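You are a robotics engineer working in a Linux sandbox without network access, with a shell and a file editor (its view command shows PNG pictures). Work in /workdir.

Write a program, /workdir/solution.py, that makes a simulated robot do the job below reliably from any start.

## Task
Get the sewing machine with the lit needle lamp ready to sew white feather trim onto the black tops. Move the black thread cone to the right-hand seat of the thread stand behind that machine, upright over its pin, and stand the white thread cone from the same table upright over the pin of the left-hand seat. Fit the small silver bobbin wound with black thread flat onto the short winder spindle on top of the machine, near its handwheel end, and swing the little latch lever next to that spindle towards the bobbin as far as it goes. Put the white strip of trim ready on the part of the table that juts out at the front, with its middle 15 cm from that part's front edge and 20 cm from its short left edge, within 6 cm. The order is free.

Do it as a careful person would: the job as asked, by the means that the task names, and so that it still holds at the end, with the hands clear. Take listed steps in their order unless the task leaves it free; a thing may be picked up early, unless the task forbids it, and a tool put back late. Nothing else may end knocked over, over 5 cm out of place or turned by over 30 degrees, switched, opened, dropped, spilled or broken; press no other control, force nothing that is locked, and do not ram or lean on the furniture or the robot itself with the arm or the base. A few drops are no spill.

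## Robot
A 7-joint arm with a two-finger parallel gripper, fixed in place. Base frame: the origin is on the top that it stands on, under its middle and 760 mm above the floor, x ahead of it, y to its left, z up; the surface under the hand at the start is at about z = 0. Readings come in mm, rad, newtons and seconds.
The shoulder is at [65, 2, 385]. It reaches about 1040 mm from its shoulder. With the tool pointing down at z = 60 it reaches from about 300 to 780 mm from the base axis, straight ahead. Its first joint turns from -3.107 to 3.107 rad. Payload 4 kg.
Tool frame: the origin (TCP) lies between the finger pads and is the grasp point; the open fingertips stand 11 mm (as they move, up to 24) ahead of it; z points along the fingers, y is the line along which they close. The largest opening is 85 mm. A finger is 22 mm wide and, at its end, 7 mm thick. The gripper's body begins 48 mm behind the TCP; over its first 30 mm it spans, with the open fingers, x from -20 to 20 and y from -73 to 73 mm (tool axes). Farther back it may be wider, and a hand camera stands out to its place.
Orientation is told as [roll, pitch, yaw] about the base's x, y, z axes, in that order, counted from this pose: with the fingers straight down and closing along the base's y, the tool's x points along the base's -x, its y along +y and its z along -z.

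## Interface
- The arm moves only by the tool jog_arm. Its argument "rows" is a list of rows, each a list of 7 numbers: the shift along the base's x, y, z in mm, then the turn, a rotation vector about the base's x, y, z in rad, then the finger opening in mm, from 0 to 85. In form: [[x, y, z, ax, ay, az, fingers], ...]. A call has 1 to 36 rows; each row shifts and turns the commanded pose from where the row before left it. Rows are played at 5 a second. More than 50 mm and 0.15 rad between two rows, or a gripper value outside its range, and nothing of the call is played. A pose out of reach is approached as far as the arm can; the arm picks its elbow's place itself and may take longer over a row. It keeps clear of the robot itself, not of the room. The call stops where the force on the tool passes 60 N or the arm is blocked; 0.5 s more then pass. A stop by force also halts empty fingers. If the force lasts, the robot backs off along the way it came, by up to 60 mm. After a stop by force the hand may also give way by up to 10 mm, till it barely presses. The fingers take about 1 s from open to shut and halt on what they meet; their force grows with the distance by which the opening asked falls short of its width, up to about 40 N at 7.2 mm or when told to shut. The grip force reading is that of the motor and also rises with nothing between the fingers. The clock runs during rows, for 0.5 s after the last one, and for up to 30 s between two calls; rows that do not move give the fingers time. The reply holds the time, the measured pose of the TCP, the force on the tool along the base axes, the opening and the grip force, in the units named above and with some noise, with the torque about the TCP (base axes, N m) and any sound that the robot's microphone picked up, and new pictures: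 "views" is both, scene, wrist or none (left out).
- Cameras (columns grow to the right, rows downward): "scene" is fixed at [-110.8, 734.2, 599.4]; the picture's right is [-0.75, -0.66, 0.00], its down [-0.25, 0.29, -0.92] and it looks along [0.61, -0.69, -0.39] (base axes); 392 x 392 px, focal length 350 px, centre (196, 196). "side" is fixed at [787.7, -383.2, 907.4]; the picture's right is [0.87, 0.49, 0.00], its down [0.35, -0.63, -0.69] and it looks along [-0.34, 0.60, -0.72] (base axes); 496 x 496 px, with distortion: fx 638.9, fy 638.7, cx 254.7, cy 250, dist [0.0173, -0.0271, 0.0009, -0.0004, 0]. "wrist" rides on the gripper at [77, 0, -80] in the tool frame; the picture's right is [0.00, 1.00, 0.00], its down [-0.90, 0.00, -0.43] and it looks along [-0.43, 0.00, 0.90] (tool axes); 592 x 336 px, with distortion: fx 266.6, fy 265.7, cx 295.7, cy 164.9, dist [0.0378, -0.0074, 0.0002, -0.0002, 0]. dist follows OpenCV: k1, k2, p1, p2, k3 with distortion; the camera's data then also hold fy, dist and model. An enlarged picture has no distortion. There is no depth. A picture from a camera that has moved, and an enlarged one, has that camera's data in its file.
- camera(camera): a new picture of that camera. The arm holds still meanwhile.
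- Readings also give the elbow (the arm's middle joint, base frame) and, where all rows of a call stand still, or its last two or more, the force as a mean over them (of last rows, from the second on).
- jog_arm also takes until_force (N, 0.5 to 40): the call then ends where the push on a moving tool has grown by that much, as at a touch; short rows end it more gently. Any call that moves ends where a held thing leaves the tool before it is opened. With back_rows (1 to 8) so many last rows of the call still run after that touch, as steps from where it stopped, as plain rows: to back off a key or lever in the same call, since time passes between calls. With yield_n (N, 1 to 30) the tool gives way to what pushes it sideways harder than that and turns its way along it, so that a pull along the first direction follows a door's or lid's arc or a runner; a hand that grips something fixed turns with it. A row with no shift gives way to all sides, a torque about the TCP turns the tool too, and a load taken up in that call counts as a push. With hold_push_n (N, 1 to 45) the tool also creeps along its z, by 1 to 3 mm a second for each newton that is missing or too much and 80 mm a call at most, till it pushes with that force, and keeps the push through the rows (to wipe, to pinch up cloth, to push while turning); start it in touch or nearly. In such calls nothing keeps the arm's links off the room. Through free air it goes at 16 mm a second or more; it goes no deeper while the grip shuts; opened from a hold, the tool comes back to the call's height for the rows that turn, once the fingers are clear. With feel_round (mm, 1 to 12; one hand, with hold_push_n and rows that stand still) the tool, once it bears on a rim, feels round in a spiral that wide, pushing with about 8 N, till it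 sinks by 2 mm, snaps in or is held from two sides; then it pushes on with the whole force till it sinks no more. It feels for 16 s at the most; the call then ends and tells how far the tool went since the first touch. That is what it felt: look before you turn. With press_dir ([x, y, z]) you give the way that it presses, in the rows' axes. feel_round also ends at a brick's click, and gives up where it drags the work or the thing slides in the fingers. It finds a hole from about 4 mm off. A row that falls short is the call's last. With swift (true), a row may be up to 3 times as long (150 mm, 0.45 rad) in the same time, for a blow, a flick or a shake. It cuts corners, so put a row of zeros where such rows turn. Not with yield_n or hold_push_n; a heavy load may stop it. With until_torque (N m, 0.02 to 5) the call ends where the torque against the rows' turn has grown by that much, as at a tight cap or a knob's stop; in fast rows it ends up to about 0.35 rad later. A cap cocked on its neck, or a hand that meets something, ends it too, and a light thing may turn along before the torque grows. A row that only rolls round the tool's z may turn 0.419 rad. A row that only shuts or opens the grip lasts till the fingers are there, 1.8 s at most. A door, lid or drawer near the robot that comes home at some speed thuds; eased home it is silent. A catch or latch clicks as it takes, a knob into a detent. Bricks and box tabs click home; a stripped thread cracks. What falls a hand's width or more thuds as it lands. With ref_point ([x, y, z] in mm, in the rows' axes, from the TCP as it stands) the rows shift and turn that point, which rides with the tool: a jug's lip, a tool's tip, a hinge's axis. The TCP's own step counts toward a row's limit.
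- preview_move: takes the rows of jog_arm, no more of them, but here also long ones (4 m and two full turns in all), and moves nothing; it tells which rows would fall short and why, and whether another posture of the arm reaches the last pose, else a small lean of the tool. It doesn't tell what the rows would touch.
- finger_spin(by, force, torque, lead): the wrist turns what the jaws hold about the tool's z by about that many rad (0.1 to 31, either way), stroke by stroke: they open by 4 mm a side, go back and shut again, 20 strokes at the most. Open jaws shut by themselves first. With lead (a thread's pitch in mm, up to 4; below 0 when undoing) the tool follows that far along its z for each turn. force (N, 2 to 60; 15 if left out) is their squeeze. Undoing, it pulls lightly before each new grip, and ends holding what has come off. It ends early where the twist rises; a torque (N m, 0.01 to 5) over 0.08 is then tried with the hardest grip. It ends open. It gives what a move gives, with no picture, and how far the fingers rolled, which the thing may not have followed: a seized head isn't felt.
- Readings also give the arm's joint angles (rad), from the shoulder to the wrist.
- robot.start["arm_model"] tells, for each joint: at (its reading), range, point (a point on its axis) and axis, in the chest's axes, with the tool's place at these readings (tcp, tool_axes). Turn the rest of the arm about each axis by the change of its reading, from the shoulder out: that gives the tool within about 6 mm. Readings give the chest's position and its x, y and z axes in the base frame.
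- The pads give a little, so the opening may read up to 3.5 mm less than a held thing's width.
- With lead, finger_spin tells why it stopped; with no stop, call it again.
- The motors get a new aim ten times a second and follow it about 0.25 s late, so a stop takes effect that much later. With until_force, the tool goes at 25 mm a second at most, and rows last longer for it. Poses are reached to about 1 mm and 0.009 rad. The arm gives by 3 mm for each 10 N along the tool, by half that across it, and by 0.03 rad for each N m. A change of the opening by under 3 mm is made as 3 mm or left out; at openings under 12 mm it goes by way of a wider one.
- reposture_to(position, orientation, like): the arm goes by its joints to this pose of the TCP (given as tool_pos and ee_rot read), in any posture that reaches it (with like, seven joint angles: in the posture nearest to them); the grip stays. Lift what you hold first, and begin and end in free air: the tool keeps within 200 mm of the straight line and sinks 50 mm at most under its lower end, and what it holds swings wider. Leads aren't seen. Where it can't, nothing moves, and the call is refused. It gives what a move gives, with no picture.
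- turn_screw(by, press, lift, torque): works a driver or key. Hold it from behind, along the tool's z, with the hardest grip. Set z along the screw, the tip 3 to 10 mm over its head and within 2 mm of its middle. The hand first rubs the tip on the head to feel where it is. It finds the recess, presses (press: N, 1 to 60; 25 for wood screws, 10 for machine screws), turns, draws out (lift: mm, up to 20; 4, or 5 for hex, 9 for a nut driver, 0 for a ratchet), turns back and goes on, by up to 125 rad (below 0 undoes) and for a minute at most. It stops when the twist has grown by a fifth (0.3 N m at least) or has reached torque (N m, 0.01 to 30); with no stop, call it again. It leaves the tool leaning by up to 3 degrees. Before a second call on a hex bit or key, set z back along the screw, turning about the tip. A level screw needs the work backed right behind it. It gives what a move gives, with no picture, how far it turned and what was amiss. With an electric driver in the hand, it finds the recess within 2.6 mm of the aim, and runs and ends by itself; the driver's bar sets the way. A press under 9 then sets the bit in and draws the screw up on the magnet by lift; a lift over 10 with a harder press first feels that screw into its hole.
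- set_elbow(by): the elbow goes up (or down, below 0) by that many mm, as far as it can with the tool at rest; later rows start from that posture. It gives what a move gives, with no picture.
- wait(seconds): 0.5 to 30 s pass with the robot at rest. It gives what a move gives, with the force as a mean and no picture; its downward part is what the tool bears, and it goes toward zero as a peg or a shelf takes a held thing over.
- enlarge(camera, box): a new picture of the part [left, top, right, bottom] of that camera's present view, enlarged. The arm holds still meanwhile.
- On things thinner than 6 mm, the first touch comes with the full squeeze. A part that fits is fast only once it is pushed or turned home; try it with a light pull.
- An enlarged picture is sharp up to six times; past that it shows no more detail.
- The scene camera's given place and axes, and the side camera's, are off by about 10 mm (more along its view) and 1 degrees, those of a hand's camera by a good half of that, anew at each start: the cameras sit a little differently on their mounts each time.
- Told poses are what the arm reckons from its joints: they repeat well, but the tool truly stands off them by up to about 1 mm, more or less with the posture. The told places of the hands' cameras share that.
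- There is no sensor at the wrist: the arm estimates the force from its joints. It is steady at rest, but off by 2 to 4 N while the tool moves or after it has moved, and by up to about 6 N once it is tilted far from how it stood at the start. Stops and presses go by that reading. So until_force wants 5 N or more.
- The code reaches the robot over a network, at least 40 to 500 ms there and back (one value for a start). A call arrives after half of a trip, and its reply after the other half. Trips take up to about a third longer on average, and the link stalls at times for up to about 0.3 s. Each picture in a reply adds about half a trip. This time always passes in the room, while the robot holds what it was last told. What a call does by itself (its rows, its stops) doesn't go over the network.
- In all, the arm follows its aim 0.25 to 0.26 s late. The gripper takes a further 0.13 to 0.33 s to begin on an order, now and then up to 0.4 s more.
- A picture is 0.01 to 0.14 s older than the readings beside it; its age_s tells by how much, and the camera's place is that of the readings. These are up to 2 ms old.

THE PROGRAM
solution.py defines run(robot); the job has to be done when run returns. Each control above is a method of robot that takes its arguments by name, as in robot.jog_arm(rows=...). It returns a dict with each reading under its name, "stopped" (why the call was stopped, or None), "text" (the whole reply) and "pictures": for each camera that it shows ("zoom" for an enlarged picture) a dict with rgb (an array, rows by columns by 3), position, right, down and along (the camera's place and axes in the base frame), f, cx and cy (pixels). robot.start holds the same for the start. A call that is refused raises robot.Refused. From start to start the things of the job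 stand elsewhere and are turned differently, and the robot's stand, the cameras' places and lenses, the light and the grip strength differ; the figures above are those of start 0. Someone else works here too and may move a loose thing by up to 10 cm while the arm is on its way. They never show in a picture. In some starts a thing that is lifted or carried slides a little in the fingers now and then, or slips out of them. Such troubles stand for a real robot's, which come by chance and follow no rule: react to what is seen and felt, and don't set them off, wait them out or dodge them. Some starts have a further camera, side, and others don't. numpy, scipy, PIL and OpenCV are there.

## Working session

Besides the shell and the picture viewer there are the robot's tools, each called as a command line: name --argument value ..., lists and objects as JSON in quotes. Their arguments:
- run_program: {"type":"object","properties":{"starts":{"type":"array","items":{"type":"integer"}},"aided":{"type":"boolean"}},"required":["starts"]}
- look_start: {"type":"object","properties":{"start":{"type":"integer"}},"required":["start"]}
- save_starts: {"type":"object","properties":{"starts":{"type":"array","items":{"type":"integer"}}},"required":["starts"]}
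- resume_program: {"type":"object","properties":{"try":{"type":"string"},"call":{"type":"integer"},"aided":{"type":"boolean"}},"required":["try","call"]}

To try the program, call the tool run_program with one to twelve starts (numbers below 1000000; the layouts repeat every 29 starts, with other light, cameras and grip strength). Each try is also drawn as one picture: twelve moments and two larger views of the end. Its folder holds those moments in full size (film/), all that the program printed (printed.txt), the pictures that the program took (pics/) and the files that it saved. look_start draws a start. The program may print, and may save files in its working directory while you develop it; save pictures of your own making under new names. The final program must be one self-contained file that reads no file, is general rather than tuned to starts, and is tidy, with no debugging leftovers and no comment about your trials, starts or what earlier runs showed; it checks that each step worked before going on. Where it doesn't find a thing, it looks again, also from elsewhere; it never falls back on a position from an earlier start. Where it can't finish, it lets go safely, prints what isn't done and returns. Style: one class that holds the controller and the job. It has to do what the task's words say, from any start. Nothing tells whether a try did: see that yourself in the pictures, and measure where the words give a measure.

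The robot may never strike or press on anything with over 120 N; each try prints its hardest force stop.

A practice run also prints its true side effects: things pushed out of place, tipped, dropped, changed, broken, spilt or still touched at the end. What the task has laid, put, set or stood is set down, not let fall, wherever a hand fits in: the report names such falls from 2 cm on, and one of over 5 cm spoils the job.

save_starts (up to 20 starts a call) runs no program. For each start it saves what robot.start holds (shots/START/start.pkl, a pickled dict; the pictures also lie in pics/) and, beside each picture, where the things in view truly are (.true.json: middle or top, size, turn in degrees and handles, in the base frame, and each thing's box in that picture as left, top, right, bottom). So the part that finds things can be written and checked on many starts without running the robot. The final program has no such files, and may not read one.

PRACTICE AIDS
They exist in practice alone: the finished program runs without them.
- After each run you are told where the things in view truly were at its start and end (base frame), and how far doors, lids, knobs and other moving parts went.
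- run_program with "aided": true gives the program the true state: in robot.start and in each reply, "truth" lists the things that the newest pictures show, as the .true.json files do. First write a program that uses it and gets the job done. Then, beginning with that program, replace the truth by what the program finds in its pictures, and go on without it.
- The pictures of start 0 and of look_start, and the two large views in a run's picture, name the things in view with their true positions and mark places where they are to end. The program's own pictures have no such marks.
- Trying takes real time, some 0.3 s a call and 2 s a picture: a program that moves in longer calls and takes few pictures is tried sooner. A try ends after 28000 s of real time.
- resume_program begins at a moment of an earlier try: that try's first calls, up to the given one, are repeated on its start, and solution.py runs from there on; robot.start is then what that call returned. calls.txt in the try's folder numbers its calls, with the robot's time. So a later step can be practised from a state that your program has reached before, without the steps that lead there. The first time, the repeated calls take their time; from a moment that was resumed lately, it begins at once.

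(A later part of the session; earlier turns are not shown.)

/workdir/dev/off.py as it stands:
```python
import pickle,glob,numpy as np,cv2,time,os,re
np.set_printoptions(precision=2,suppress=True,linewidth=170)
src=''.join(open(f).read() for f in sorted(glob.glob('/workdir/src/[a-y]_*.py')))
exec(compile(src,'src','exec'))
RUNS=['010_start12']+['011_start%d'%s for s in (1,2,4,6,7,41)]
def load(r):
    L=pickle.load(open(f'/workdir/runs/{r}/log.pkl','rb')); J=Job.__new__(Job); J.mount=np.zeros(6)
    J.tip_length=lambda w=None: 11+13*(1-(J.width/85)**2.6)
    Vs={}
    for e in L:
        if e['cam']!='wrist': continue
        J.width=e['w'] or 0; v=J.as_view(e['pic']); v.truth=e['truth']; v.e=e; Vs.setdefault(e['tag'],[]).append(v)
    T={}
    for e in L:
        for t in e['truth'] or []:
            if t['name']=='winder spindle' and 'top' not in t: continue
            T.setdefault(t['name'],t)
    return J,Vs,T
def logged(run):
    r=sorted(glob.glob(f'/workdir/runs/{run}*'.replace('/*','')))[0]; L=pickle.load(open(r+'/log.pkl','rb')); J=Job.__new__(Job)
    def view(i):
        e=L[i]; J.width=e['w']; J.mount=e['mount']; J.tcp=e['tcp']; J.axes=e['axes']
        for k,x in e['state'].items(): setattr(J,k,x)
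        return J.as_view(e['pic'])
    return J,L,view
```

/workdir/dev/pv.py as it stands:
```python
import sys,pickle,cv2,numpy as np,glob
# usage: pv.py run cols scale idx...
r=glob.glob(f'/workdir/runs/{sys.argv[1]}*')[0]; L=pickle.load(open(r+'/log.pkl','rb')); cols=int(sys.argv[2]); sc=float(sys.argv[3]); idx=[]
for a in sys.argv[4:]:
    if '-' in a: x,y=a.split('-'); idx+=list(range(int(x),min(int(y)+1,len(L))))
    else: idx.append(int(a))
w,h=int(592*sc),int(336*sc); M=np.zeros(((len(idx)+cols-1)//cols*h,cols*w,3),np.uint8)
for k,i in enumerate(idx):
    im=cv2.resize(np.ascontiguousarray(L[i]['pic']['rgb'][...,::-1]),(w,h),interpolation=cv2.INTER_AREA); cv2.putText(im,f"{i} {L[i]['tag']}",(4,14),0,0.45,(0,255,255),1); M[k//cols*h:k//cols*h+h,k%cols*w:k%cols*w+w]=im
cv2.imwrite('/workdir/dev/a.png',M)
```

run_program --starts '[90,91,92,93,94,95,96,97,98,100]' --aided true

```text
start 90: the program ran to its end; ended at 288 s after 179 calls; force stops 0; side effects: none; picture: runs/044_start90/film.png
truly, at the start (base frame, mm): thread cone middle [760.0, 67.0, 318.0], turned -135.0 degrees; thread stand second seat top [619.0, -32.0, 260.0], turned -135.0 degrees; thread cone middle [329.0, 369.0, 58.0], turned -154.0 degrees; thread stand first seat top [760.0, 67.0, 260.0], turned -135.0 degrees; bobbin middle [531.0, 361.0, 5.0], turned -138.0 degrees; winder spindle top [682.0, 308.0, 226.0], turned -135.0 degrees; bobbin winder latch middle [664.0, 283.0, 233.0], turned to 0.0 degrees (shut 0.0, open 26.0); feather trim middle [247.0, 177.0, 1.0], its own corners [[149.0, 257.0, 1.0], [332.0, 82.0, 2.0], [350.0, 106.0, 1.0], [172.0, 276.0, 1.0]], 100% lying open; sewing table front strip top [170.0, 156.0, 0.0], turned -135.0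 degrees; handwheel middle [582.0, 207.0, 150.0], turned to 0.0 degrees (shut 0.0, open 360.0)
truly, at the end (base frame, mm): thread cone middle [618.0, -34.0, 318.0], turned -135.0 degrees; thread stand second seat top [619.0, -32.0, 260.0], turned -135.0 degrees; thread cone middle [760.0, 65.0, 318.0], turned -148.0 degrees; thread stand first seat top [760.0, 67.0, 260.0], turned -135.0 degrees; bobbin middle [682.0, 307.0, 231.0], turned -134.0 degrees; winder spindle top [682.0, 308.0, 226.0], turned -135.0 degrees; bobbin winder latch middle [670.0, 286.0, 233.0], turned to 26.0 degrees (shut 0.0, open 26.0); feather trim middle [490.0, 449.0, 1.0], its own corners [[405.0, 355.0, 1.0], [589.0, 528.0, 1.0], [566.0, 548.0, 1.0], [387.0, 379.0, 1.0]], 100% lying open; sewing table front strip top [170.0, 156.0, 0.0], turned -135.0 degrees; power switch middle [596.0, 312.0, 176.0], turned to 14.0 degrees (shut -14.0, open 14.0); needle lamp button middle [621.0, 335.0, 176.0], slid to -0.0 (shut 0.0, open 3.0); sew button middle [641.0, 356.0, 176.0], slid to -0.0 (shut 0.0, open 3.0); winder spindle middle [682.0, 308.0, 225.0], turned to 16.6 degrees (shut 0.0, open 360.0); handwheel middle [582.0, 207.0, 150.0], turned to 0.0 degrees (shut 0.0, open 360.0); stitch length dial middle [617.0, 331.0, 98.0], turned to 0.0 degrees (shut -90.0, open 90.0); reverse lever middle [588.0, 332.0, 56.0], turned to -0.0 degrees (shut 0.0, open 24.0)
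truly, parts that move: bobbin winder latch turns from 0 (shut) to 26 (open) degrees: 0 at the start, 0 to 26 on the way, 26 at the end; handwheel turns from 0 (shut) to 360 (open) degrees: 0 at the start, 0 to 0 on the way, 0 at the end; power switch turns from -14 (shut) to 14 (open) degrees: 14 at the start, 14 to 14 on the way, 14 at the end; winder spindle turns from 0 (shut) to 360 (open) degrees: 0 at the start, -2.2 to 16.6 on the way, 16.6 at the end; needle lamp button slides from 0 (shut) to 3 (open) mm: -0 at the start, -0 to -0 on the way, -0 at the end; sew button slides from 0 (shut) to 3 (open) mm: -0 at the start, -0 to -0 on the way, -0 at the end; stitch length dial turns from -90 (shut) to 90 (open) degrees: 0 at the start, 0 to 0 on the way, 0 at the end; reverse lever turns from 0 (shut) to 24 (open) degrees: -0 at the start, -0 to -0 on the way, -0 at the end
the white cone: the cone is no longer where it was
the white cone: it slipped out of the fingers
The machine is ready.
 287.1 mount [1.3 0.9 1.8] [-0.4  0.3 -0.1] winder [682.5 306.9 227.2] seats {'right': [618.5, -33.4, 259.9], 'left': [760.1, 65.7, 260.2]} cpu 14

start 91: the program ran to its end; ended at 226 s after 158 calls; force stops 0; side effects: none; picture: runs/044_start91/film.png
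truly, at the start (base frame, mm): thread cone middle [725.0, 32.0, 318.0], turned -135.0 degrees; thread stand second seat top [583.0, -67.0, 260.0], turned -135.0 degrees; thread cone middle [349.0, 339.0, 58.0], turned -93.0 degrees; thread stand first seat top [725.0, 32.0, 260.0], turned -135.0 degrees; bobbin middle [432.0, 387.0, 5.0], turned -128.0 degrees; winder spindle top [647.0, 272.0, 226.0], turned -135.0 degrees; bobbin winder latch middle [629.0, 248.0, 233.0], turned to 0.0 degrees (shut 0.0, open 26.0); feather trim middle [212.0, 141.0, 1.0], its own corners [[114.0, 222.0, 1.0], [296.0, 46.0, 2.0], [315.0, 70.0, 1.0], [137.0, 241.0, 1.0]], 100% lying open; sewing table front strip top [134.0, 120.0, 0.0], turned -135.0 degrees
truly, at the end (base frame, mm): thread cone middle [586.0, -70.0, 318.0], turned -135.0 degrees; thread stand second seat top [583.0, -67.0, 260.0], turned -135.0 degrees; thread cone middle [730.0, 29.0, 318.0], turned -93.0 degrees; thread stand first seat top [725.0, 32.0, 260.0], turned -135.0 degrees; bobbin middle [647.0, 272.0, 231.0], turned -128.0 degrees; winder spindle top [647.0, 272.0, 226.0], turned -135.0 degrees; bobbin winder latch middle [635.0, 251.0, 233.0], turned to 26.0 degrees (shut 0.0, open 26.0); feather trim middle [455.0, 412.0, 1.0], its own corners [[370.0, 318.0, 1.0], [555.0, 490.0, 1.0], [532.0, 510.0, 1.0], [352.0, 342.0, 1.0]], 100% lying open; sewing table front strip top [134.0, 120.0, 0.0], turned -135.0 degrees; sew button middle [606.0, 321.0, 176.0], slid to -0.0 (shut 0.0, open 3.0); needle lamp button middle [585.0, 300.0, 176.0], slid to -0.0 (shut 0.0, open 3.0); power switch middle [561.0, 277.0, 176.0], turned to 14.0 degrees (shut -14.0, open 14.0); winder spindle middle [647.0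, 272.0, 225.0], turned to 0.9 degrees (shut 0.0, open 360.0); stitch length dial middle [582.0, 295.0, 98.0], turned to 0.0 degrees (shut -90.0, open 90.0); pre-tension knob middle [760.0, 462.0, 188.0], turned to 90.0 degrees (shut 0.0, open 180.0); handwheel middle [547.0, 172.0, 150.0], turned to 0.0 degrees (shut 0.0, open 360.0)
truly, parts that move: bobbin winder latch turns from 0 (shut) to 26 (open) degrees: 0 at the start, 0 to 26 on the way, 26 at the end; power switch turns from -14 (shut) to 14 (open) degrees: 14 at the start, 14 to 14 on the way, 14 at the end; winder spindle turns from 0 (shut) to 360 (open) degrees: 0 at the start, 0 to 0.9 on the way, 0.9 at the end; needle lamp button slides from 0 (shut) to 3 (open) mm: -0 at the start, -0 to -0 on the way, -0 at the end; handwheel turns from 0 (shut) to 360 (open) degrees: 0 at the start, 0 to 0 on the way, 0 at the end; sew button slides from 0 (shut) to 3 (open) mm: -0 at the start, -0 to -0 on the way, -0 at the end; stitch length dial turns from -90 (shut) to 90 (open) degrees: 0 at the start, 0 to 0 on the way, 0 at the end; reverse lever turns from 0 (shut) to 24 (open) degrees: -0 at the start, -0 to -0 on the way, -0 at the end
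The machine is ready.
 225.9 mount [4.9 4.4 1.8] [ 0.   0.1 -0.3] winder [647.2 271.8 226.3] seats {'right': [584.3, -69.2, 256.9], 'left': [727.8, 29.5, 256.0]} cpu 14

start 92: the program ran to its end; ended at 268 s after 203 calls; force stops 0; side effects: none; picture: runs/044_start92/film.png
truly, at the start (base frame, mm): thread cone middle [725.0, 32.0, 318.0], turned -135.0 degrees; thread stand second seat top [583.0, -67.0, 260.0], turned -135.0 degrees; thread cone middle [279.0, 371.0, 58.0], turned 79.0 degrees; thread stand first seat top [725.0, 32.0, 260.0], turned -135.0 degrees; bobbin middle [367.0, 401.0, 5.0], turned 79.0 degrees; winder spindle top [647.0, 272.0, 226.0], turned -135.0 degrees; bobbin winder latch middle [629.0, 248.0, 233.0], turned to 0.0 degrees (shut 0.0, open 26.0); feather trim middle [212.0, 141.0, 1.0], its own corners [[114.0, 222.0, 1.0], [296.0, 46.0, 2.0], [315.0, 70.0, 1.0], [137.0, 241.0, 1.0]], 100% lying open; sewing table front strip top [134.0, 120.0, 0.0], turned -135.0 degrees
truly, at the end (base frame, mm): thread cone middle [585.0, -68.0, 318.0], turned -135.0 degrees; thread stand second seat top [583.0, -67.0, 260.0], turned -135.0 degrees; thread cone middle [726.0, 30.0, 318.0], turned 79.0 degrees; thread stand first seat top [725.0, 32.0, 260.0], turned -135.0 degrees; bobbin middle [647.0, 272.0, 231.0], turned 67.0 degrees; winder spindle top [647.0, 272.0, 226.0], turned -135.0 degrees; bobbin winder latch middle [635.0, 251.0, 233.0], turned to 26.0 degrees (shut 0.0, open 26.0); feather trim middle [455.0, 415.0, 1.0], its own corners [[371.0, 321.0, 1.0], [555.0, 494.0, 1.0], [532.0, 513.0, 1.0], [353.0, 345.0, 1.0]], 100% lying open; sewing table front strip top [134.0, 120.0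, 0.0], turned -135.0 degrees; sew button middle [606.0, 321.0, 176.0], slid to -0.0 (shut 0.0, open 3.0); needle lamp button middle [585.0, 300.0, 176.0], slid to -0.0 (shut 0.0, open 3.0); power switch middle [561.0, 277.0, 176.0], turned to 14.0 degrees (shut -14.0, open 14.0); winder spindle middle [647.0, 272.0, 225.0], turned to 15.6 degrees (shut 0.0, open 360.0); stitch length dial middle [582.0, 295.0, 98.0], turned to 0.0 degrees (shut -90.0, open 90.0); pre-tension knob middle [760.0, 462.0, 188.0], turned to 90.0 degrees (shut 0.0, open 180.0); handwheel middle [547.0, 172.0, 150.0], turned to 0.0 degrees (shut 0.0, open 360.0)
truly, parts that move: bobbin winder latch turns from 0 (shut) to 26 (open) degrees: 0 at the start, 0 to 26 on the way, 26 at the end; power switch turns from -14 (shut) to 14 (open) degrees: 14 at the start, 14 to 14 on the way, 14 at the end; winder spindle turns from 0 (shut) to 360 (open) degrees: 0 at the start, 0 to 17.2 on the way, 15.6 at the end; needle lamp button slides from 0 (shut) to 3 (open) mm: -0 at the start, -0 to -0 on the way, -0 at the end; handwheel turns from 0 (shut) to 360 (open) degrees: 0 at the start, 0 to 0 on the way, 0 at the end; sew button slides from 0 (shut) to 3 (open) mm: -0 at the start, -0 to -0 on the way, -0 at the end; stitch length dial turns from -90 (shut) to 90 (open) degrees: 0 at the start, 0 to 0 on the way, 0 at the end; pre-tension knob turns from 0 (shut) to 180 (open) degrees: 90 at the start, 90 to 90 on the way, 90 at the end
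the white cone: the cone is no longer where it was
the bobbin: it slipped out of the fingers
The machine is ready.
 268.2 mount [0.3 0.5 2.3] [0.3 0.2 0.3] winder [647.5 271.5 227. ] seats {'right': [582.9, -68.4, 259.6], 'left': [724.8, 30.8, 260.0]} cpu 18

start 93: the program ran to its end; ended at 291 s after 199 calls; force stops 0; side effects: none; picture: runs/044_start93/film.png
truly, at the start (base frame, mm): thread cone middle [760.0, 67.0, 318.0], turned -135.0 degrees; thread stand second seat top [619.0, -32.0, 260.0], turned -135.0 degrees; thread cone middle [334.0, 360.0, 58.0], turned 165.0 degrees; thread stand first seat top [760.0, 67.0, 260.0], turned -135.0 degrees; bobbin middle [391.0, 453.0, 5.0], turned -109.0 degrees; winder spindle top [682.0, 308.0, 226.0], turned -135.0 degrees; bobbin winder latch middle [664.0, 283.0, 233.0], turned to 0.0 degrees (shut 0.0, open 26.0); feather trim middle [248.0, 177.0, 1.0], its own corners [[149.0, 257.0, 1.0], [332.0, 82.0, 2.0], [350.0, 105.0, 1.0], [172.0, 276.0, 1.0]], 100% lying open; sewing table front strip top [170.0, 156.0, 0.0], turned -135.0 degrees
truly, at the end (base frame, mm): thread cone middle [618.0, -32.0, 318.0], turned -135.0 degrees; thread stand second seat top [619.0, -32.0, 260.0], turned -135.0 degrees; thread cone middle [761.0, 66.0, 318.0], turned 168.0 degrees; thread stand first seat top [760.0, 67.0, 260.0], turned -135.0 degrees; bobbin middle [683.0, 308.0, 231.0], turned -112.0 degrees; winder spindle top [682.0, 308.0, 226.0], turned -135.0 degrees; bobbin winder latch middle [670.0, 286.0, 233.0], turned to 26.0 degrees (shut 0.0, open 26.0); feather trim middle [248.0, 177.0, 1.0], its own corners [[149.0, 257.0, 1.0], [332.0, 82.0, 2.0], [350.0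, 105.0, 1.0], [172.0, 276.0, 1.0]], 100% lying open; sewing table front strip top [170.0, 156.0, 0.0], turned -135.0 degrees; feather trim middle [402.0, 136.0, 1.0], its own corners [[480.0, 240.0, 1.0], [298.0, 57.0, 1.0], [317.0, 35.0, 1.0], [503.0, 220.0, 1.0]], 100% lying open; handwheel middle [582.0, 207.0, 150.0], turned to 0.0 degrees (shut 0.0, open 360.0); cut sleeve panel middle [286.0, -124.0, 1.0], its own corners [[253.0, 2.0, 1.0], [161.0, -91.0, 1.0], [274.0, -224.0, 1.0], [388.0, -121.0, 1.0]], 100% lying open; lint brush middle [486.0, -51.0, 6.0], turned -127.0 degrees; power switch middle [596.0, 312.0, 176.0], turned to 14.0 degrees (shut -14.0, open 14.0); table drawer middle [65.0, 6.0, -124.0], slid to 0.0 (shut 0.0, open 280.0); reverse lever middle [588.0, 332.0, 56.0], turned to -0.0 degrees (shut 0.0, open 24.0)
truly, parts that move: bobbin winder latch turns from 0 (shut) to 26 (open) degrees: 0 at the start, 0 to 26 on the way, 26 at the end; power switch turns from -14 (shut) to 14 (open) degrees: 14 at the start, 14 to 14 on the way, 14 at the end; handwheel turns from 0 (shut) to 360 (open) degrees: 0 at the start, 0 to 0 on the way, 0 at the end; winder spindle turns from 0 (shut) to 360 (open) degrees: 0 at the start, 0 to 3.2 on the way, 2.9 at the end; needle lamp button slides from 0 (shut) to 3 (open) mm: -0 at the start, -0 to -0 on the way, -0 at the end; sew button slides from 0 (shut) to 3 (open) mm: -0 at the start, -0 to -0 on the way, -0 at the end; stitch length dial turns from -90 (shut) to 90 (open) degrees: 0 at the start, 0 to 0 on the way, 0 at the end; pre-tension knob turns from 0 (shut) to 180 (open) degrees: 90 at the start, 90 to 90 on the way, 90 at the end
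the white cone: the cone is no longer where it was
the trim: it is no longer where it was
the trim: it is no longer where it was
the trim: it is no longer where it was
the trim: it is no longer where it was
the trim: it is no longer where it was
Not done: the trim.
 291.2 mount [ 3.7 -2.4  5. ] [ 0.3 -0.5  0.2] winder [682.3 306.9 226.4] seats {'right': [618.7, -33.0, 259.4], 'left': [760.1, 66.6, 260.0]} cpu 20

start 94: the program ran to its end; ended at 385 s after 280 calls; force stops 0; side effects: none; picture: runs/044_start94/film.png
truly, at the start (base frame, mm): thread cone middle [725.0, 32.0, 318.0], turned -135.0 degrees; thread stand second seat top [583.0, -67.0, 260.0], turned -135.0 degrees; thread cone middle [361.0, 337.0, 58.0], turned 49.0 degrees; thread stand first seat top [725.0, 32.0, 260.0], turned -135.0 degrees; bobbin middle [446.0, 318.0, 5.0], turned -64.0 degrees; winder spindle top [647.0, 272.0, 226.0], turned -135.0 degrees; bobbin winder latch middle [629.0, 248.0, 233.0], turned to 0.0 degrees (shut 0.0, open 26.0); feather trim middle [212.0, 141.0, 1.0], its own corners [[114.0, 222.0, 1.0], [296.0, 46.0, 2.0], [315.0, 70.0, 1.0], [137.0, 241.0, 1.0]], 100% lying open; sewing table front strip top [134.0, 120.0, 0.0], turned -135.0 degrees; handwheel middle [547.0, 172.0, 150.0], turned to 0.0 degrees (shut 0.0, open 360.0)
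truly, at the end (base frame, mm): thread cone middle [584.0, -68.0, 318.0], turned -135.0 degrees; thread stand second seat top [583.0, -67.0, 260.0], turned -135.0 degrees; thread cone middle [727.0, 30.0, 318.0], turned 48.0 degrees; thread stand first seat top [725.0, 32.0, 260.0], turned -135.0 degrees; bobbin middle [532.0, 261.0, 7.0], turned -144.0 degrees; winder spindle top [647.0, 272.0, 226.0], turned -135.0 degrees; bobbin winder latch middle [635.0, 251.0, 233.0], turned to 26.0 degrees (shut 0.0, open 26.0); feather trim middle [456.0, 417.0, 1.0], its own corners [[371.0, 323.0, 1.0], [556.0, 495.0, 1.0], [534.0, 515.0, 1.0], [353.0, 347.0, 1.0]], 100% lying open; sewing table front strip top [134.0, 120.0, 0.0], turned -135.0 degrees; sew button middle [606.0, 321.0, 176.0], slid to -0.0 (shut 0.0, open 3.0); needle lamp button middle [585.0, 300.0, 176.0], slid to -0.0 (shut 0.0, open 3.0); power switch middle [561.0, 277.0, 176.0], turned to 14.0 degrees (shut -14.0, open 14.0); winder spindle middle [647.0, 272.0, 225.0], turned to 0.0 degrees (shut 0.0, open 360.0); stitch length dial middle [582.0, 295.0, 98.0], turned to 0.0 degrees (shut -90.0, open 90.0); pre-tension knob middle [760.0, 462.0, 188.0], turned to 90.0 degrees (shut 0.0, open 180.0); handwheel middle [547.0, 172.0, 150.0], turned to 0.0 degrees (shut 0.0, open 360.0)
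truly, parts that move: bobbin winder latch turns from 0 (shut) to 26 (open) degrees: 0 at the start, 0 to 26 on the way, 26 at the end; handwheel turns from 0 (shut) to 360 (open) degrees: 0 at the start, 0 to 0 on the way, 0 at the end; power switch turns from -14 (shut) to 14 (open) degrees: 14 at the start, 14 to 14 on the way, 14 at the end; winder spindle turns from 0 (shut) to 360 (open) degrees: 0 at the start, 0 to 0 on the way, 0 at the end; needle lamp button slides from 0 (shut) to 3 (open) mm: -0 at the start, -0 to -0 on the way, -0 at the end; sew button slides from 0 (shut) to 3 (open) mm: -0 at the start, -0 to -0 on the way, -0 at the end; stitch length dial turns from -90 (shut) to 90 (open) degrees: 0 at the start, 0 to 0 on the way, 0 at the end; pre-tension knob turns from 0 (shut) to 180 (open) degrees: 90 at the start, 90 to 90 on the way, 90 at the end
the black cone: it slipped out of the fingers
the white cone: the cone is no longer where it was
the bobbin: it slipped out of the fingers
the bobbin: it is not to be seen
the bobbin: it is not to be seen
the bobbin: it is not to be seen
the bobbin: it is not to be seen
Not done: the bobbin.
 384.8 mount [-4.9  2.8 11. ] [-0.2 -0.1  0.5] winder [648.1 272.6 226.9] seats {'right': [584.2, -67.2, 260.4], 'left': [725.9, 31.6, 259.5]} cpu 44

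start 95: the program ran to its end; ended at 303 s after 222 calls; force stops 0; side effects: none; picture: runs/044_start95/film.png
truly, at the start (base frame, mm): thread cone middle [725.0, 32.0, 318.0], turned -135.0 degrees; thread stand second seat top [583.0, -67.0, 260.0], turned -135.0 degrees; thread cone middle [317.0, 397.0, 58.0], turned -180.0 degrees; thread stand first seat top [725.0, 32.0, 260.0], turned -135.0 degrees; bobbin middle [394.0, 435.0, 5.0], turned 152.0 degrees; winder spindle top [647.0, 272.0, 226.0], turned -135.0 degrees; bobbin winder latch middle [629.0, 248.0, 233.0], turned to 0.0 degrees (shut 0.0, open 26.0); feather trim middle [212.0, 141.0, 1.0], its own corners [[114.0, 222.0, 1.0], [296.0, 46.0, 2.0], [315.0, 70.0, 1.0], [137.0, 241.0, 1.0]], 100% lying open; sewing table front strip top [134.0, 120.0, 0.0], turned -135.0 degrees; power switch middle [561.0, 277.0, 176.0], turned to 14.0 degrees (shut -14.0, open 14.0); winder spindle middle [647.0, 272.0, 225.0], turned to 0.0 degrees (shut 0.0, open 360.0); needle lamp button middle [585.0, 300.0, 176.0], slid to -0.0 (shut 0.0, open 3.0); handwheel middle [547.0, 172.0, 150.0], turned to 0.0 degrees (shut 0.0, open 360.0); sew button middle [606.0, 321.0, 176.0], slid to -0.0 (shut 0.0, open 3.0)
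truly, at the end (base frame, mm): thread cone middle [583.0, -67.0, 318.0], turned -135.0 degrees; thread stand second seat top [583.0, -67.0, 260.0], turned -135.0 degrees; thread cone middle [727.0, 29.0, 318.0], turned -174.0 degrees; thread stand first seat top [725.0, 32.0, 260.0], turned -135.0 degrees; bobbin middle [646.0, 273.0, 231.0], turned 102.0 degrees; winder spindle top [647.0, 272.0, 226.0], turned -135.0 degrees; bobbin winder latch middle [635.0, 251.0, 233.0], turned to 26.0 degrees (shut 0.0, open 26.0); feather trim middle [457.0, 413.0, 1.0], its own corners [[366.0, 327.0, 1.0], [564.0, 479.0, 1.0], [544.0, 502.0, 1.0], [350.0, 352.0, 1.0]], 100% lying open; sewing table front strip top [134.0, 120.0, 0.0], turned -135.0 degrees; sew button middle [606.0, 321.0, 176.0], slid to -0.0 (shut 0.0, open 3.0); needle lamp button middle [585.0, 300.0, 176.0], slid to -0.0 (shut 0.0, open 3.0); power switch middle [561.0, 277.0, 176.0], turned to 14.0 degrees (shut -14.0, open 14.0); winder spindle middle [647.0, 272.0, 225.0], turned to 4.9 degrees (shut 0.0, open 360.0); stitch length dial middle [582.0, 295.0, 98.0], turned to 0.0 degrees (shut -90.0, open 90.0); pre-tension knob middle [760.0, 462.0, 188.0], turned to 90.0 degrees (shut 0.0, open 180.0); handwheel middle [547.0, 172.0, 150.0], turned to 0.0 degrees (shut 0.0, open 360.0)
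truly, parts that move: bobbin winder latch turns from 0 (shut) to 26 (open) degrees: 0 at the start, 0 to 26 on the way, 26 at the end; power switch turns from -14 (shut) to 14 (open) degrees: 14 at the start, 14 to 14 on the way, 14 at the end; winder spindle turns from 0 (shut) to 360 (open) degrees: 0 at the start, -1.1 to 21.6 on the way, 4.9 at the end; needle lamp button slides from 0 (shut) to 3 (open) mm: -0 at the start, -0 to -0 on the way, -0 at the end; handwheel turns from 0 (shut) to 360 (open) degrees: 0 at the start, 0 to 0 on the way, 0 at the end; sew button slides from 0 (shut) to 3 (open) mm: -0 at the start, -0 to -0 on the way, -0 at the end; stitch length dial turns from -90 (shut) to 90 (open) degrees: 0 at the start, 0 to 0 on the way, 0 at the end; reverse lever turns from 0 (shut) to 24 (open) degrees: -0 at the start, -0 to -0 on the way, -0 at the end
the white cone: it slipped out of the fingers
the bobbin: it slipped out of the fingers
The machine is ready.
 302.8 mount [ 2.6  9.5 -6.1] [-0.2 -0.1 -0.7] winder [647.1 272.1 227. ] seats {'right': [583.2, -67.6, 259.9], 'left': [724.7, 31.9, 260.0]} cpu 20

start 96: the program ran to its end; ended at 264 s after 152 calls; force stops 0; side effects: none; picture: runs/044_start96/film.png
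truly, at the start (base frame, mm): thread cone middle [725.0, 32.0, 318.0], turned -135.0 degrees; thread stand second seat top [583.0, -67.0, 260.0], turned -135.0 degrees; thread cone middle [372.0, 249.0, 58.0], turned -24.0 degrees; thread stand first seat top [725.0, 32.0, 260.0], turned -135.0 degrees; bobbin middle [343.0, 401.0, 5.0], turned -105.0 degrees; winder spindle top [647.0, 272.0, 226.0], turned -135.0 degrees; bobbin winder latch middle [629.0, 248.0, 233.0], turned to 0.0 degrees (shut 0.0, open 26.0); feather trim middle [212.0, 141.0, 1.0], its own corners [[114.0, 222.0, 1.0], [296.0, 46.0, 2.0], [315.0, 70.0, 1.0], [137.0, 241.0, 1.0]], 100% lying open; sewing table front strip top [134.0, 120.0, 0.0], turned -135.0 degrees; handwheel middle [547.0, 172.0, 150.0], turned to 0.0 degrees (shut 0.0, open 360.0)
truly, at the end (base frame, mm): thread cone middle [585.0, -70.0, 318.0], turned -135.0 degrees; thread stand second seat top [583.0, -67.0, 260.0], turned -135.0 degrees; thread cone middle [726.0, 32.0, 318.0], turned -24.0 degrees; thread stand first seat top [725.0, 32.0, 260.0], turned -135.0 degrees; bobbin middle [647.0, 272.0, 231.0], turned -111.0 degrees; winder spindle top [647.0, 272.0, 226.0], turned -135.0 degrees; bobbin winder latch middle [635.0, 251.0, 233.0], turned to 26.0 degrees (shut 0.0, open 26.0); feather trim middle [456.0, 418.0, 1.0], its own corners [[372.0, 322.0, 1.0], [554.0, 498.0, 1.0], [531.0, 517.0, 1.0], [354.0, 346.0, 1.0]], 100% lying open; sewing table front strip top [134.0, 120.0, 0.0], turned -135.0 degrees; sew button middle [606.0, 321.0, 176.0], slid to -0.0 (shut 0.0, open 3.0); needle lamp button middle [585.0, 300.0, 176.0], slid to -0.0 (shut 0.0, open 3.0); power switch middle [561.0,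 277.0, 176.0], turned to 14.0 degrees (shut -14.0, open 14.0); winder spindle middle [647.0, 272.0, 225.0], turned to -1.8 degrees (shut 0.0, open 360.0); stitch length dial middle [582.0, 295.0, 98.0], turned to 0.0 degrees (shut -90.0, open 90.0); pre-tension knob middle [760.0, 462.0, 188.0], turned to 90.0 degrees (shut 0.0, open 180.0); handwheel middle [547.0, 172.0, 150.0], turned to 0.0 degrees (shut 0.0, open 360.0)
truly, parts that move: bobbin winder latch turns from 0 (shut) to 26 (open) degrees: 0 at the start, 0 to 26 on the way, 26 at the end; handwheel turns from 0 (shut) to 360 (open) degrees: 0 at the start, 0 to 0 on the way, 0 at the end; power switch turns from -14 (shut) to 14 (open) degrees: 14 at the start, 14 to 14 on the way, 14 at the end; winder spindle turns from 0 (shut) to 360 (open) degrees: 0 at the start, -1.8 to 0 on the way, -1.8 at the end; needle lamp button slides from 0 (shut) to 3 (open) mm: -0 at the start, -0 to -0 on the way, -0 at the end; sew button slides from 0 (shut) to 3 (open) mm: -0 at the start, -0 to -0 on the way, -0 at the end; stitch length dial turns from -90 (shut) to 90 (open) degrees: 0 at the start, 0 to 0 on the way, 0 at the end; pre-tension knob turns from 0 (shut) to 180 (open) degrees: 90 at the start, 90 to 90 on the way, 90 at the end
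The machine is ready.
 263.4 mount [ 2.  -2.8  7.3] [-0.3  0.1  0. ] winder [646.5 272.6 227. ] seats {'right': [582.5, -67.0, 260.2], 'left': [724.4, 31.7, 259.9]} cpu 14

start 97: the program ran to its end; ended at 264 s after 165 calls; force stops 0; side effects: none; picture: runs/044_start97/film.png
truly, at the start (base frame, mm): thread cone middle [725.0, 32.0, 318.0], turned -135.0 degrees; thread stand second seat top [583.0, -67.0, 260.0], turned -135.0 degrees; thread cone middle [403.0, 269.0, 58.0], turned -42.0 degrees; thread stand first seat top [725.0, 32.0, 260.0], turned -135.0 degrees; bobbin middle [448.0, 314.0, 5.0], turned 131.0 degrees; winder spindle top [647.0, 272.0, 226.0], turned -135.0 degrees; bobbin winder latch middle [629.0, 248.0, 233.0], turned to 0.0 degrees (shut 0.0, open 26.0); feather trim middle [212.0, 141.0, 1.0], its own corners [[114.0, 222.0, 1.0], [296.0, 46.0, 2.0], [315.0, 70.0, 1.0], [137.0, 241.0, 1.0]], 100% lying open; sewing table front strip top [134.0, 120.0, 0.0], turned -135.0 degrees; handwheel middle [547.0, 172.0, 150.0], turned to 0.0 degrees (shut 0.0, open 360.0)
truly, at the end (base frame, mm): thread cone middle [584.0, -68.0, 318.0], turned -136.0 degrees; thread stand second seat top [583.0, -67.0, 260.0], turned -135.0 degrees; thread cone middle [724.0, 30.0, 318.0], turned -40.0 degrees; thread stand first seat top [725.0, 32.0, 260.0], turned -135.0 degrees; bobbin middle [647.0, 272.0, 231.0], turned 112.0 degrees; winder spindle top [647.0, 272.0, 226.0], turned -135.0 degrees; bobbin winder latch middle [635.0, 251.0, 233.0], turned to 26.0 degrees (shut 0.0, open 26.0); feather trim middle [453.0, 413.0, 1.0], its own corners [[368.0, 319.0, 1.0], [553.0, 489.0, 1.0], [531.0, 510.0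, 1.0], [350.0, 343.0, 1.0]], 100% lying open; sewing table front strip top [134.0, 120.0, 0.0], turned -135.0 degrees; sew button middle [606.0, 321.0, 176.0], slid to -0.0 (shut 0.0, open 3.0); needle lamp button middle [585.0, 300.0, 176.0], slid to -0.0 (shut 0.0, open 3.0); power switch middle [561.0, 277.0, 176.0], turned to 14.0 degrees (shut -14.0, open 14.0); winder spindle middle [647.0, 272.0, 225.0], turned to -1.7 degrees (shut 0.0, open 360.0); stitch length dial middle [582.0, 295.0, 98.0], turned to 0.0 degrees (shut -90.0, open 90.0); pre-tension knob middle [760.0, 462.0, 188.0], turned to 90.0 degrees (shut 0.0, open 180.0); handwheel middle [547.0, 172.0, 150.0], turned to 0.0 degrees (shut 0.0, open 360.0)
truly, parts that move: bobbin winder latch turns from 0 (shut) to 26 (open) degrees: 0 at the start, 0 to 26 on the way, 26 at the end; handwheel turns from 0 (shut) to 360 (open) degrees: 0 at the start, 0 to 0 on the way, 0 at the end; power switch turns from -14 (shut) to 14 (open) degrees: 14 at the start, 14 to 14 on the way, 14 at the end; winder spindle turns from 0 (shut) to 360 (open) degrees: 0 at the start, -1.7 to 0 on the way, -1.7 at the end; needle lamp button slides from 0 (shut) to 3 (open) mm: -0 at the start, -0 to -0 on the way, -0 at the end; sew button slides from 0 (shut) to 3 (open) mm: -0 at the start, -0 to -0 on the way, -0 at the end; stitch length dial turns from -90 (shut) to 90 (open) degrees: 0 at the start, 0 to 0 on the way, 0 at the end; pre-tension knob turns from 0 (shut) to 180 (open) degrees: 90 at the start, 90 to 90 on the way, 90 at the end
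the white cone: it slipped out of the fingers
The machine is ready.
 264.1 mount [ 2.2 -1.3  9.1] [-0.1  0.  -0.3] winder [645.7 272.2 227.4] seats {'right': [580.9, -66.5, 261.3], 'left': [723.4, 31.8, 260.4]} cpu 14

start 98: the program ran to its end; ended at 233 s after 148 calls; force stops 0; side effects: none; picture: runs/044_start98/film.png
truly, at the start (base frame, mm): thread cone middle [760.0, 67.0, 318.0], turned -135.0 degrees; thread stand second seat top [619.0, -32.0, 260.0], turned -135.0 degrees; thread cone middle [326.0, 377.0, 58.0], turned -152.0 degrees; thread stand first seat top [760.0, 67.0, 260.0], turned -135.0 degrees; bobbin middle [423.0, 399.0, 5.0], turned -75.0 degrees; winder spindle top [682.0, 308.0, 226.0], turned -135.0 degrees; bobbin winder latch middle [664.0, 283.0, 233.0], turned to 0.0 degrees (shut 0.0, open 26.0); feather trim middle [247.0, 177.0, 1.0], its own corners [[149.0, 257.0, 1.0], [332.0, 82.0, 2.0], [350.0, 106.0, 1.0], [172.0, 276.0, 1.0]], 100% lying open; sewing table front strip top [170.0, 156.0, 0.0], turned -135.0 degrees
truly, at the end (base frame, mm): thread cone middle [619.0, -33.0, 318.0], turned -135.0 degrees; thread stand second seat top [619.0, -32.0, 260.0], turned -135.0 degrees; thread cone middle [759.0, 68.0, 318.0], turned -152.0 degrees; thread stand first seat top [760.0, 67.0, 260.0], turned -135.0 degrees; bobbin middle [683.0, 308.0, 231.0], turned -74.0 degrees; winder spindle top [682.0, 308.0, 226.0], turned -135.0 degrees; bobbin winder latch middle [670.0, 286.0, 233.0], turned to 26.0 degrees (shut 0.0, open 26.0); feather trim middle [492.0, 450.0, 1.0], its own corners [[407.0, 356.0, 1.0], [592.0, 528.0, 1.0], [569.0, 548.0, 1.0], [389.0, 380.0, 1.0]], 100%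 lying open; sewing table front strip top [170.0, 156.0, 0.0], turned -135.0 degrees; power switch middle [596.0, 312.0, 176.0], turned to 14.0 degrees (shut -14.0, open 14.0); needle lamp button middle [621.0, 335.0, 176.0], slid to -0.0 (shut 0.0, open 3.0); sew button middle [641.0, 356.0, 176.0], slid to -0.0 (shut 0.0, open 3.0); winder spindle middle [682.0, 308.0, 225.0], turned to 3.2 degrees (shut 0.0, open 360.0); handwheel middle [582.0, 207.0, 150.0], turned to 0.0 degrees (shut 0.0, open 360.0); stitch length dial middle [617.0, 331.0, 98.0], turned to 0.0 degrees (shut -90.0, open 90.0); reverse lever middle [588.0, 332.0, 56.0], turned to -0.0 degrees (shut 0.0, open 24.0)
truly, parts that move: bobbin winder latch turns from 0 (shut) to 26 (open) degrees: 0 at the start, 0 to 26 on the way, 26 at the end; power switch turns from -14 (shut) to 14 (open) degrees: 14 at the start, 14 to 14 on the way, 14 at the end; handwheel turns from 0 (shut) to 360 (open) degrees: 0 at the start, 0 to 0 on the way, 0 at the end; winder spindle turns from 0 (shut) to 360 (open) degrees: 0 at the start, 0 to 3.2 on the way, 3.2 at the end; needle lamp button slides from 0 (shut) to 3 (open) mm: -0 at the start, -0 to -0 on the way, -0 at the end; sew button slides from 0 (shut) to 3 (open) mm: -0 at the start, -0 to -0 on the way, -0 at the end; stitch length dial turns from -90 (shut) to 90 (open) degrees: 0 at the start, 0 to 0 on the way, 0 at the end; pre-tension knob turns from 0 (shut) to 180 (open) degrees: 90 at the start, 90 to 90 on the way, 90 at the end
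The machine is ready.
 232.2 mount [1.3 4.9 1.2] [ 0.  -0.5 -0.5] winder [683.1 308.3 226.6] seats {'right': [619.6, -31.6, 258.8], 'left': [760.8, 68.3, 260.5]} cpu 12

start 100: the program ran to its end; ended at 276 s after 151 calls; force stops 0; side effects: none; picture: runs/044_start100/film.png
truly, at the start (base frame, mm): thread cone middle [760.0, 67.0, 318.0], turned -135.0 degrees; thread stand second seat top [619.0, -32.0, 260.0], turned -135.0 degrees; thread cone middle [407.0, 343.0, 58.0], turned 3.0 degrees; thread stand first seat top [760.0, 67.0, 260.0], turned -135.0 degrees; bobbin middle [493.0, 391.0, 5.0], turned 124.0 degrees; winder spindle top [682.0, 308.0, 226.0], turned -135.0 degrees; bobbin winder latch middle [664.0, 283.0, 233.0], turned to 0.0 degrees (shut 0.0, open 26.0); feather trim middle [247.0, 177.0, 1.0], its own corners [[149.0, 257.0, 1.0], [332.0, 82.0, 2.0], [350.0, 106.0, 1.0], [172.0, 276.0, 1.0]], 100% lying open; sewing table front strip top [170.0, 156.0, 0.0], turned -135.0 degrees
truly, at the end (base frame, mm): thread cone middle [620.0, -32.0, 318.0], turned -135.0 degrees; thread stand second seat top [619.0, -32.0, 260.0], turned -135.0 degrees; thread cone middle [761.0, 67.0, 318.0], turned 2.0 degrees; thread stand first seat top [760.0, 67.0, 260.0], turned -135.0 degrees; bobbin middle [683.0, 307.0, 231.0], turned 123.0 degrees; winder spindle top [682.0, 308.0, 226.0], turned -135.0 degrees; bobbin winder latch middle [670.0, 286.0, 233.0], turned to 26.0 degrees (shut 0.0, open 26.0); feather trim middle [518.0, 443.0, 1.0], its own corners [[431.0, 372.0, 1.0], [627.0, 447.0, 1.0], [628.0, 476.0, 1.0], [412.0, 395.0, 1.0]], 100% lying open; sewing table front strip top [170.0, 156.0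, 0.0], turned -135.0 degrees; power switch middle [596.0, 312.0, 176.0], turned to 14.0 degrees (shut -14.0, open 14.0); needle lamp button middle [621.0, 335.0, 176.0], slid to -0.0 (shut 0.0, open 3.0); sew button middle [641.0, 356.0, 176.0], slid to -0.0 (shut 0.0, open 3.0); winder spindle middle [682.0, 308.0, 225.0], turned to 1.3 degrees (shut 0.0, open 360.0); handwheel middle [582.0, 207.0, 150.0], turned to 0.0 degrees (shut 0.0, open 360.0); stitch length dial middle [617.0, 331.0, 98.0], turned to 0.0 degrees (shut -90.0, open 90.0); reverse lever middle [588.0, 332.0, 56.0], turned to -0.0 degrees (shut 0.0, open 24.0)
truly, parts that move: bobbin winder latch turns from 0 (shut) to 26 (open) degrees: 0 at the start, 0 to 26 on the way, 26 at the end; handwheel turns from 0 (shut) to 360 (open) degrees: 0 at the start, 0 to 0 on the way, 0 at the end; power switch turns from -14 (shut) to 14 (open) degrees: 14 at the start, 14 to 14 on the way, 14 at the end; winder spindle turns from 0 (shut) to 360 (open) degrees: 0 at the start, 0 to 1.3 on the way, 1.3 at the end; sew button slides from 0 (shut) to 3 (open) mm: -0 at the start, -0 to -0 on the way, -0 at the end; needle lamp button slides from 0 (shut) to 3 (open) mm: -0 at the start, -0 to -0 on the way, -0 at the end; stitch length dial turns from -90 (shut) to 90 (open) degrees: 0 at the start, 0 to 0 on the way, 0 at the end; pre-tension knob turns from 0 (shut) to 180 (open) degrees: 90 at the start, 90 to 90 on the way, 90 at the end
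The machine is ready.
 275.4 mount [ 1.8 -1.   1.6] [-0.3 -0.1 -0.5] winder [684.  307.5 225.6] seats {'right': [619.5, -32.2, 259.7], 'left': [761.6, 66.7, 259.0]} cpu 13
```

```bash
cd /workdir
grep -h "trim_in\|press_on_trim" runs/044_start93/log.txt | sed 's/  */ /g' | cut -c1-170 | head -8; grep -h "trim_in\|press_on_trim\|lay_trim" runs/044_start100/log.txt | sed 's/  */ /g' | cut -c1-170; python - <<'E'
import pickle
for r in ('93','100'):
    L=pickle.load(open(f'/workdir/runs/044_start{r}/log.pkl','rb')); print(len(L),[i for i,e in enumerate(L) if e['tag']=='press_on_trim'])
E
```

```text
 202.7 = trim_in {'middle': [240.28, 181.03, 0.0], 'spot': [238.5, 180.04, 0.0], 'yaw': 135.62, 'length': 230.52, 'weight': np.float32(82.0807)}
 202.7 = trim_in {'middle': [234.44, 186.61, 0.0], 'spot': [232.71, 186.07, 0.0], 'yaw': 135.25, 'length': 213.55, 'weight': np.float32(79.24242)}
 207.9 . press_on_trim travel [238.6, 179.5, 340.4] w 85.2 q 0.9 0.1 0.1 2.0 -0.0 1.2 0.0
 210.8 . press_on_trim move [246.0, 187.3, 69.4] w 85.2 [('feathe', [248.0, 177.0, 1.0], None)] q 0.8 0.8 0.1 2.3 -0.1 0.3 0.2
 210.8 PIC 48 press_on_trim
 210.8 = trim_in None
 221.6 = trim_in {'middle': [240.82, 181.41, 0.0], 'spot': [239.0, 180.4, 0.0], 'yaw': 135.58, 'length': 230.55, 'weight': np.float32(84.41733)}
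 221.6 = trim_in {'middle': [240.7, 181.48, 0.0], 'spot': [239.32, 180.13, 0.0], 'yaw': 135.63, 'length': 229.15, 'weight': np.float32(88.10318)}
 243.9 = trim_in {'middle': [242.23, 182.72, 0.0], 'spot': [239.97, 182.06, 0.0], 'yaw': 135.58, 'length': 229.12, 'weight': np.float32(80.54224)}
 243.9 = trim_in {'middle': [242.4, 182.49, 0.0], 'spot': [241.21, 181.07, 0.0], 'yaw': 135.48, 'length': 224.86, 'weight': np.float32(80.3232)}
 249.5 . press_on_trim travel [239.5, 181.5, 340.5] w 85.2 q 1.1 0.1 0.3 2.0 -0.0 1.2 0.0
 253.3 . press_on_trim move [246.1, 188.9, 69.4] w 85.2 [('feathe', [247.0, 177.0, 1.0], None)] q 0.9 0.8 0.2 2.3 -0.4 0.3 0.4
 253.3 PIC 46 press_on_trim
 253.3 = trim_in {'middle': [223.24, 200.85, 0.0], 'spot': [221.86, 199.29, 0.0], 'yaw': 132.94, 'length': 175.35, 'weight': np.float32(70.09626)}
 256.0 . press_on_trim fingers [245.7, 189.0, 70.1] w 50.4 [('feathe', [247.0, 177.0, 1.0], None)] q 0.9 0.8 0.1 2.3 -0.4 0.3 0.4
 257.1 . press_on_trim move [217.7, 193.9, 37.2] w 50.4 [('feathe', [247.0, 177.0, 1.0], None)] q 0.9 0.9 0.1 2.3 -0.4 0.1 0.3
 259.9 . press_on_trim touch [216.5, 194.6, 23.3] w 50.4 stopped in row 10: the force on the tool changed by as much as was ask [('feathe', [247.0, 178.0, 1.0], None)] q 
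 262.0 . _run_code lay_trim [245.2, 251.0, 23.1] w 50.4 ('F', [-2.0, -2.0, 6.0]) [('feathe', [274.0, 233.0, 1.0], None)] q 1.0 0.9 0.1 2.1 -0.4 0.3 0.3
 266.3 . _run_code lay_trim [412.5, 369.6, 23.0] w 50.4 ('F', [-3.0, -1.0, 6.0]) [('feathe', [427.0, 347.0, 1.0], None)] q 0.9 1.1 0.2 1.4 -0.3 0.8 0.2
 269.7 . _run_code lay_trim [495.3, 437.4, 22.9] w 50.4 [('feathe', [518.0, 443.0, 1.0], None)] q 0.9 1.2 -0.0 1.1 0.3 0.8 1.3
 271.0 . lay_trim move [494.2, 435.7, 79.1] w 50.4 [('feathe', [518.0, 443.0, 1.0], None)] q 0.9 1.1 -0.0 1.2 0.3 0.9 1.3
 275.4 = trim_in {'middle': [515.78, 440.86, 0.0], 'spot': [511.11, 455.42, 0.0], 'yaw': 21.17, 'length': 216.54, 'weight': np.float32(76.968216)}
61 [48, 51, 54, 57, 60]
48 [46]
```

```bash
cd /workdir && python dev/pv.py 044_start93 2 1 47 48; cp dev/a.png dev/b.png; python dev/pv.py 044_start100 2 1 46 47; python -c "
import cv2,numpy as np
a=cv2.imread('dev/b.png');b=cv2.imread('dev/a.png');cv2.imwrite('dev/a.png',np.vstack([a,b]))"; cat dev/t2.py | head -30
```

```text
import sys; sys.path.insert(0,'/workdir/dev')
from off import *
import textwrap,multiprocessing as mp
cv2.setNumThreads(1)
s=open('/workdir/dev/d_see_old.py.txt').read(); a=s.index('    def trim_in'); b=s.index('    def is_open'); exec(textwrap.dedent(s[a:b]).replace('def trim_in','def old_trim'))
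def go(r):
    out=[]
    try: J,L,V=logged(r)
    except Exception as e: return out
    for i,e in enumerate(L):
        if e.get('tag') not in('look_from_each','pinch_trim') or 'state' not in e or e['state'].get('winder') is None or not np.any(e['mount']): continue
        v=V(i); t=time.process_time(); n=J.trim_in(v); t=time.process_time()-t; o=old_trim(J,v)
        out.append((r,i,e['tag'],n and (n.middle,n.yaw,n.length,n.med),o and (o.middle,o.yaw,o.length),t,J.winder))
    return out
runs=[os.path.basename(os.path.dirname(p)) for p in sorted(glob.glob('/workdir/runs/*/log.pkl'))]; runs=[r+'/' for r in runs]
R=sum(mp.Pool(2).map(go,runs),[]); pickle.dump(R,open('/workdir/dev/t2.pkl','wb'))
both=[x for x in R if x[3] and x[4]]
print(len(R),'both',len(both),'none',sum(not x[3] and not x[4] for x in R),'time',max(x[5] for x in R))
f=lambda s: s and (np.round(s[0][:2]).tolist(),round(s[1]%180),round(s[2]))

print('med',np.percentile([x[3][3] for x in R if x[3]],[0,1,5,25,50,95]))
print('diff',np.percentile([np.linalg.norm(x[3][0]-x[4][0]) for x in both],[50,90,95,99]))
for x in R:
    if bool(x[3])!=bool(x[4]) or (x[3] and np.linalg.norm(x[3][0]-x[4][0])>(9 if x[2][0]=='p' else 20)): print(x[0],x[1],x[2][:1],'new',f(x[3]),x[3] and round(float(x[3][3]),2),'old',f(x[4]))
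```

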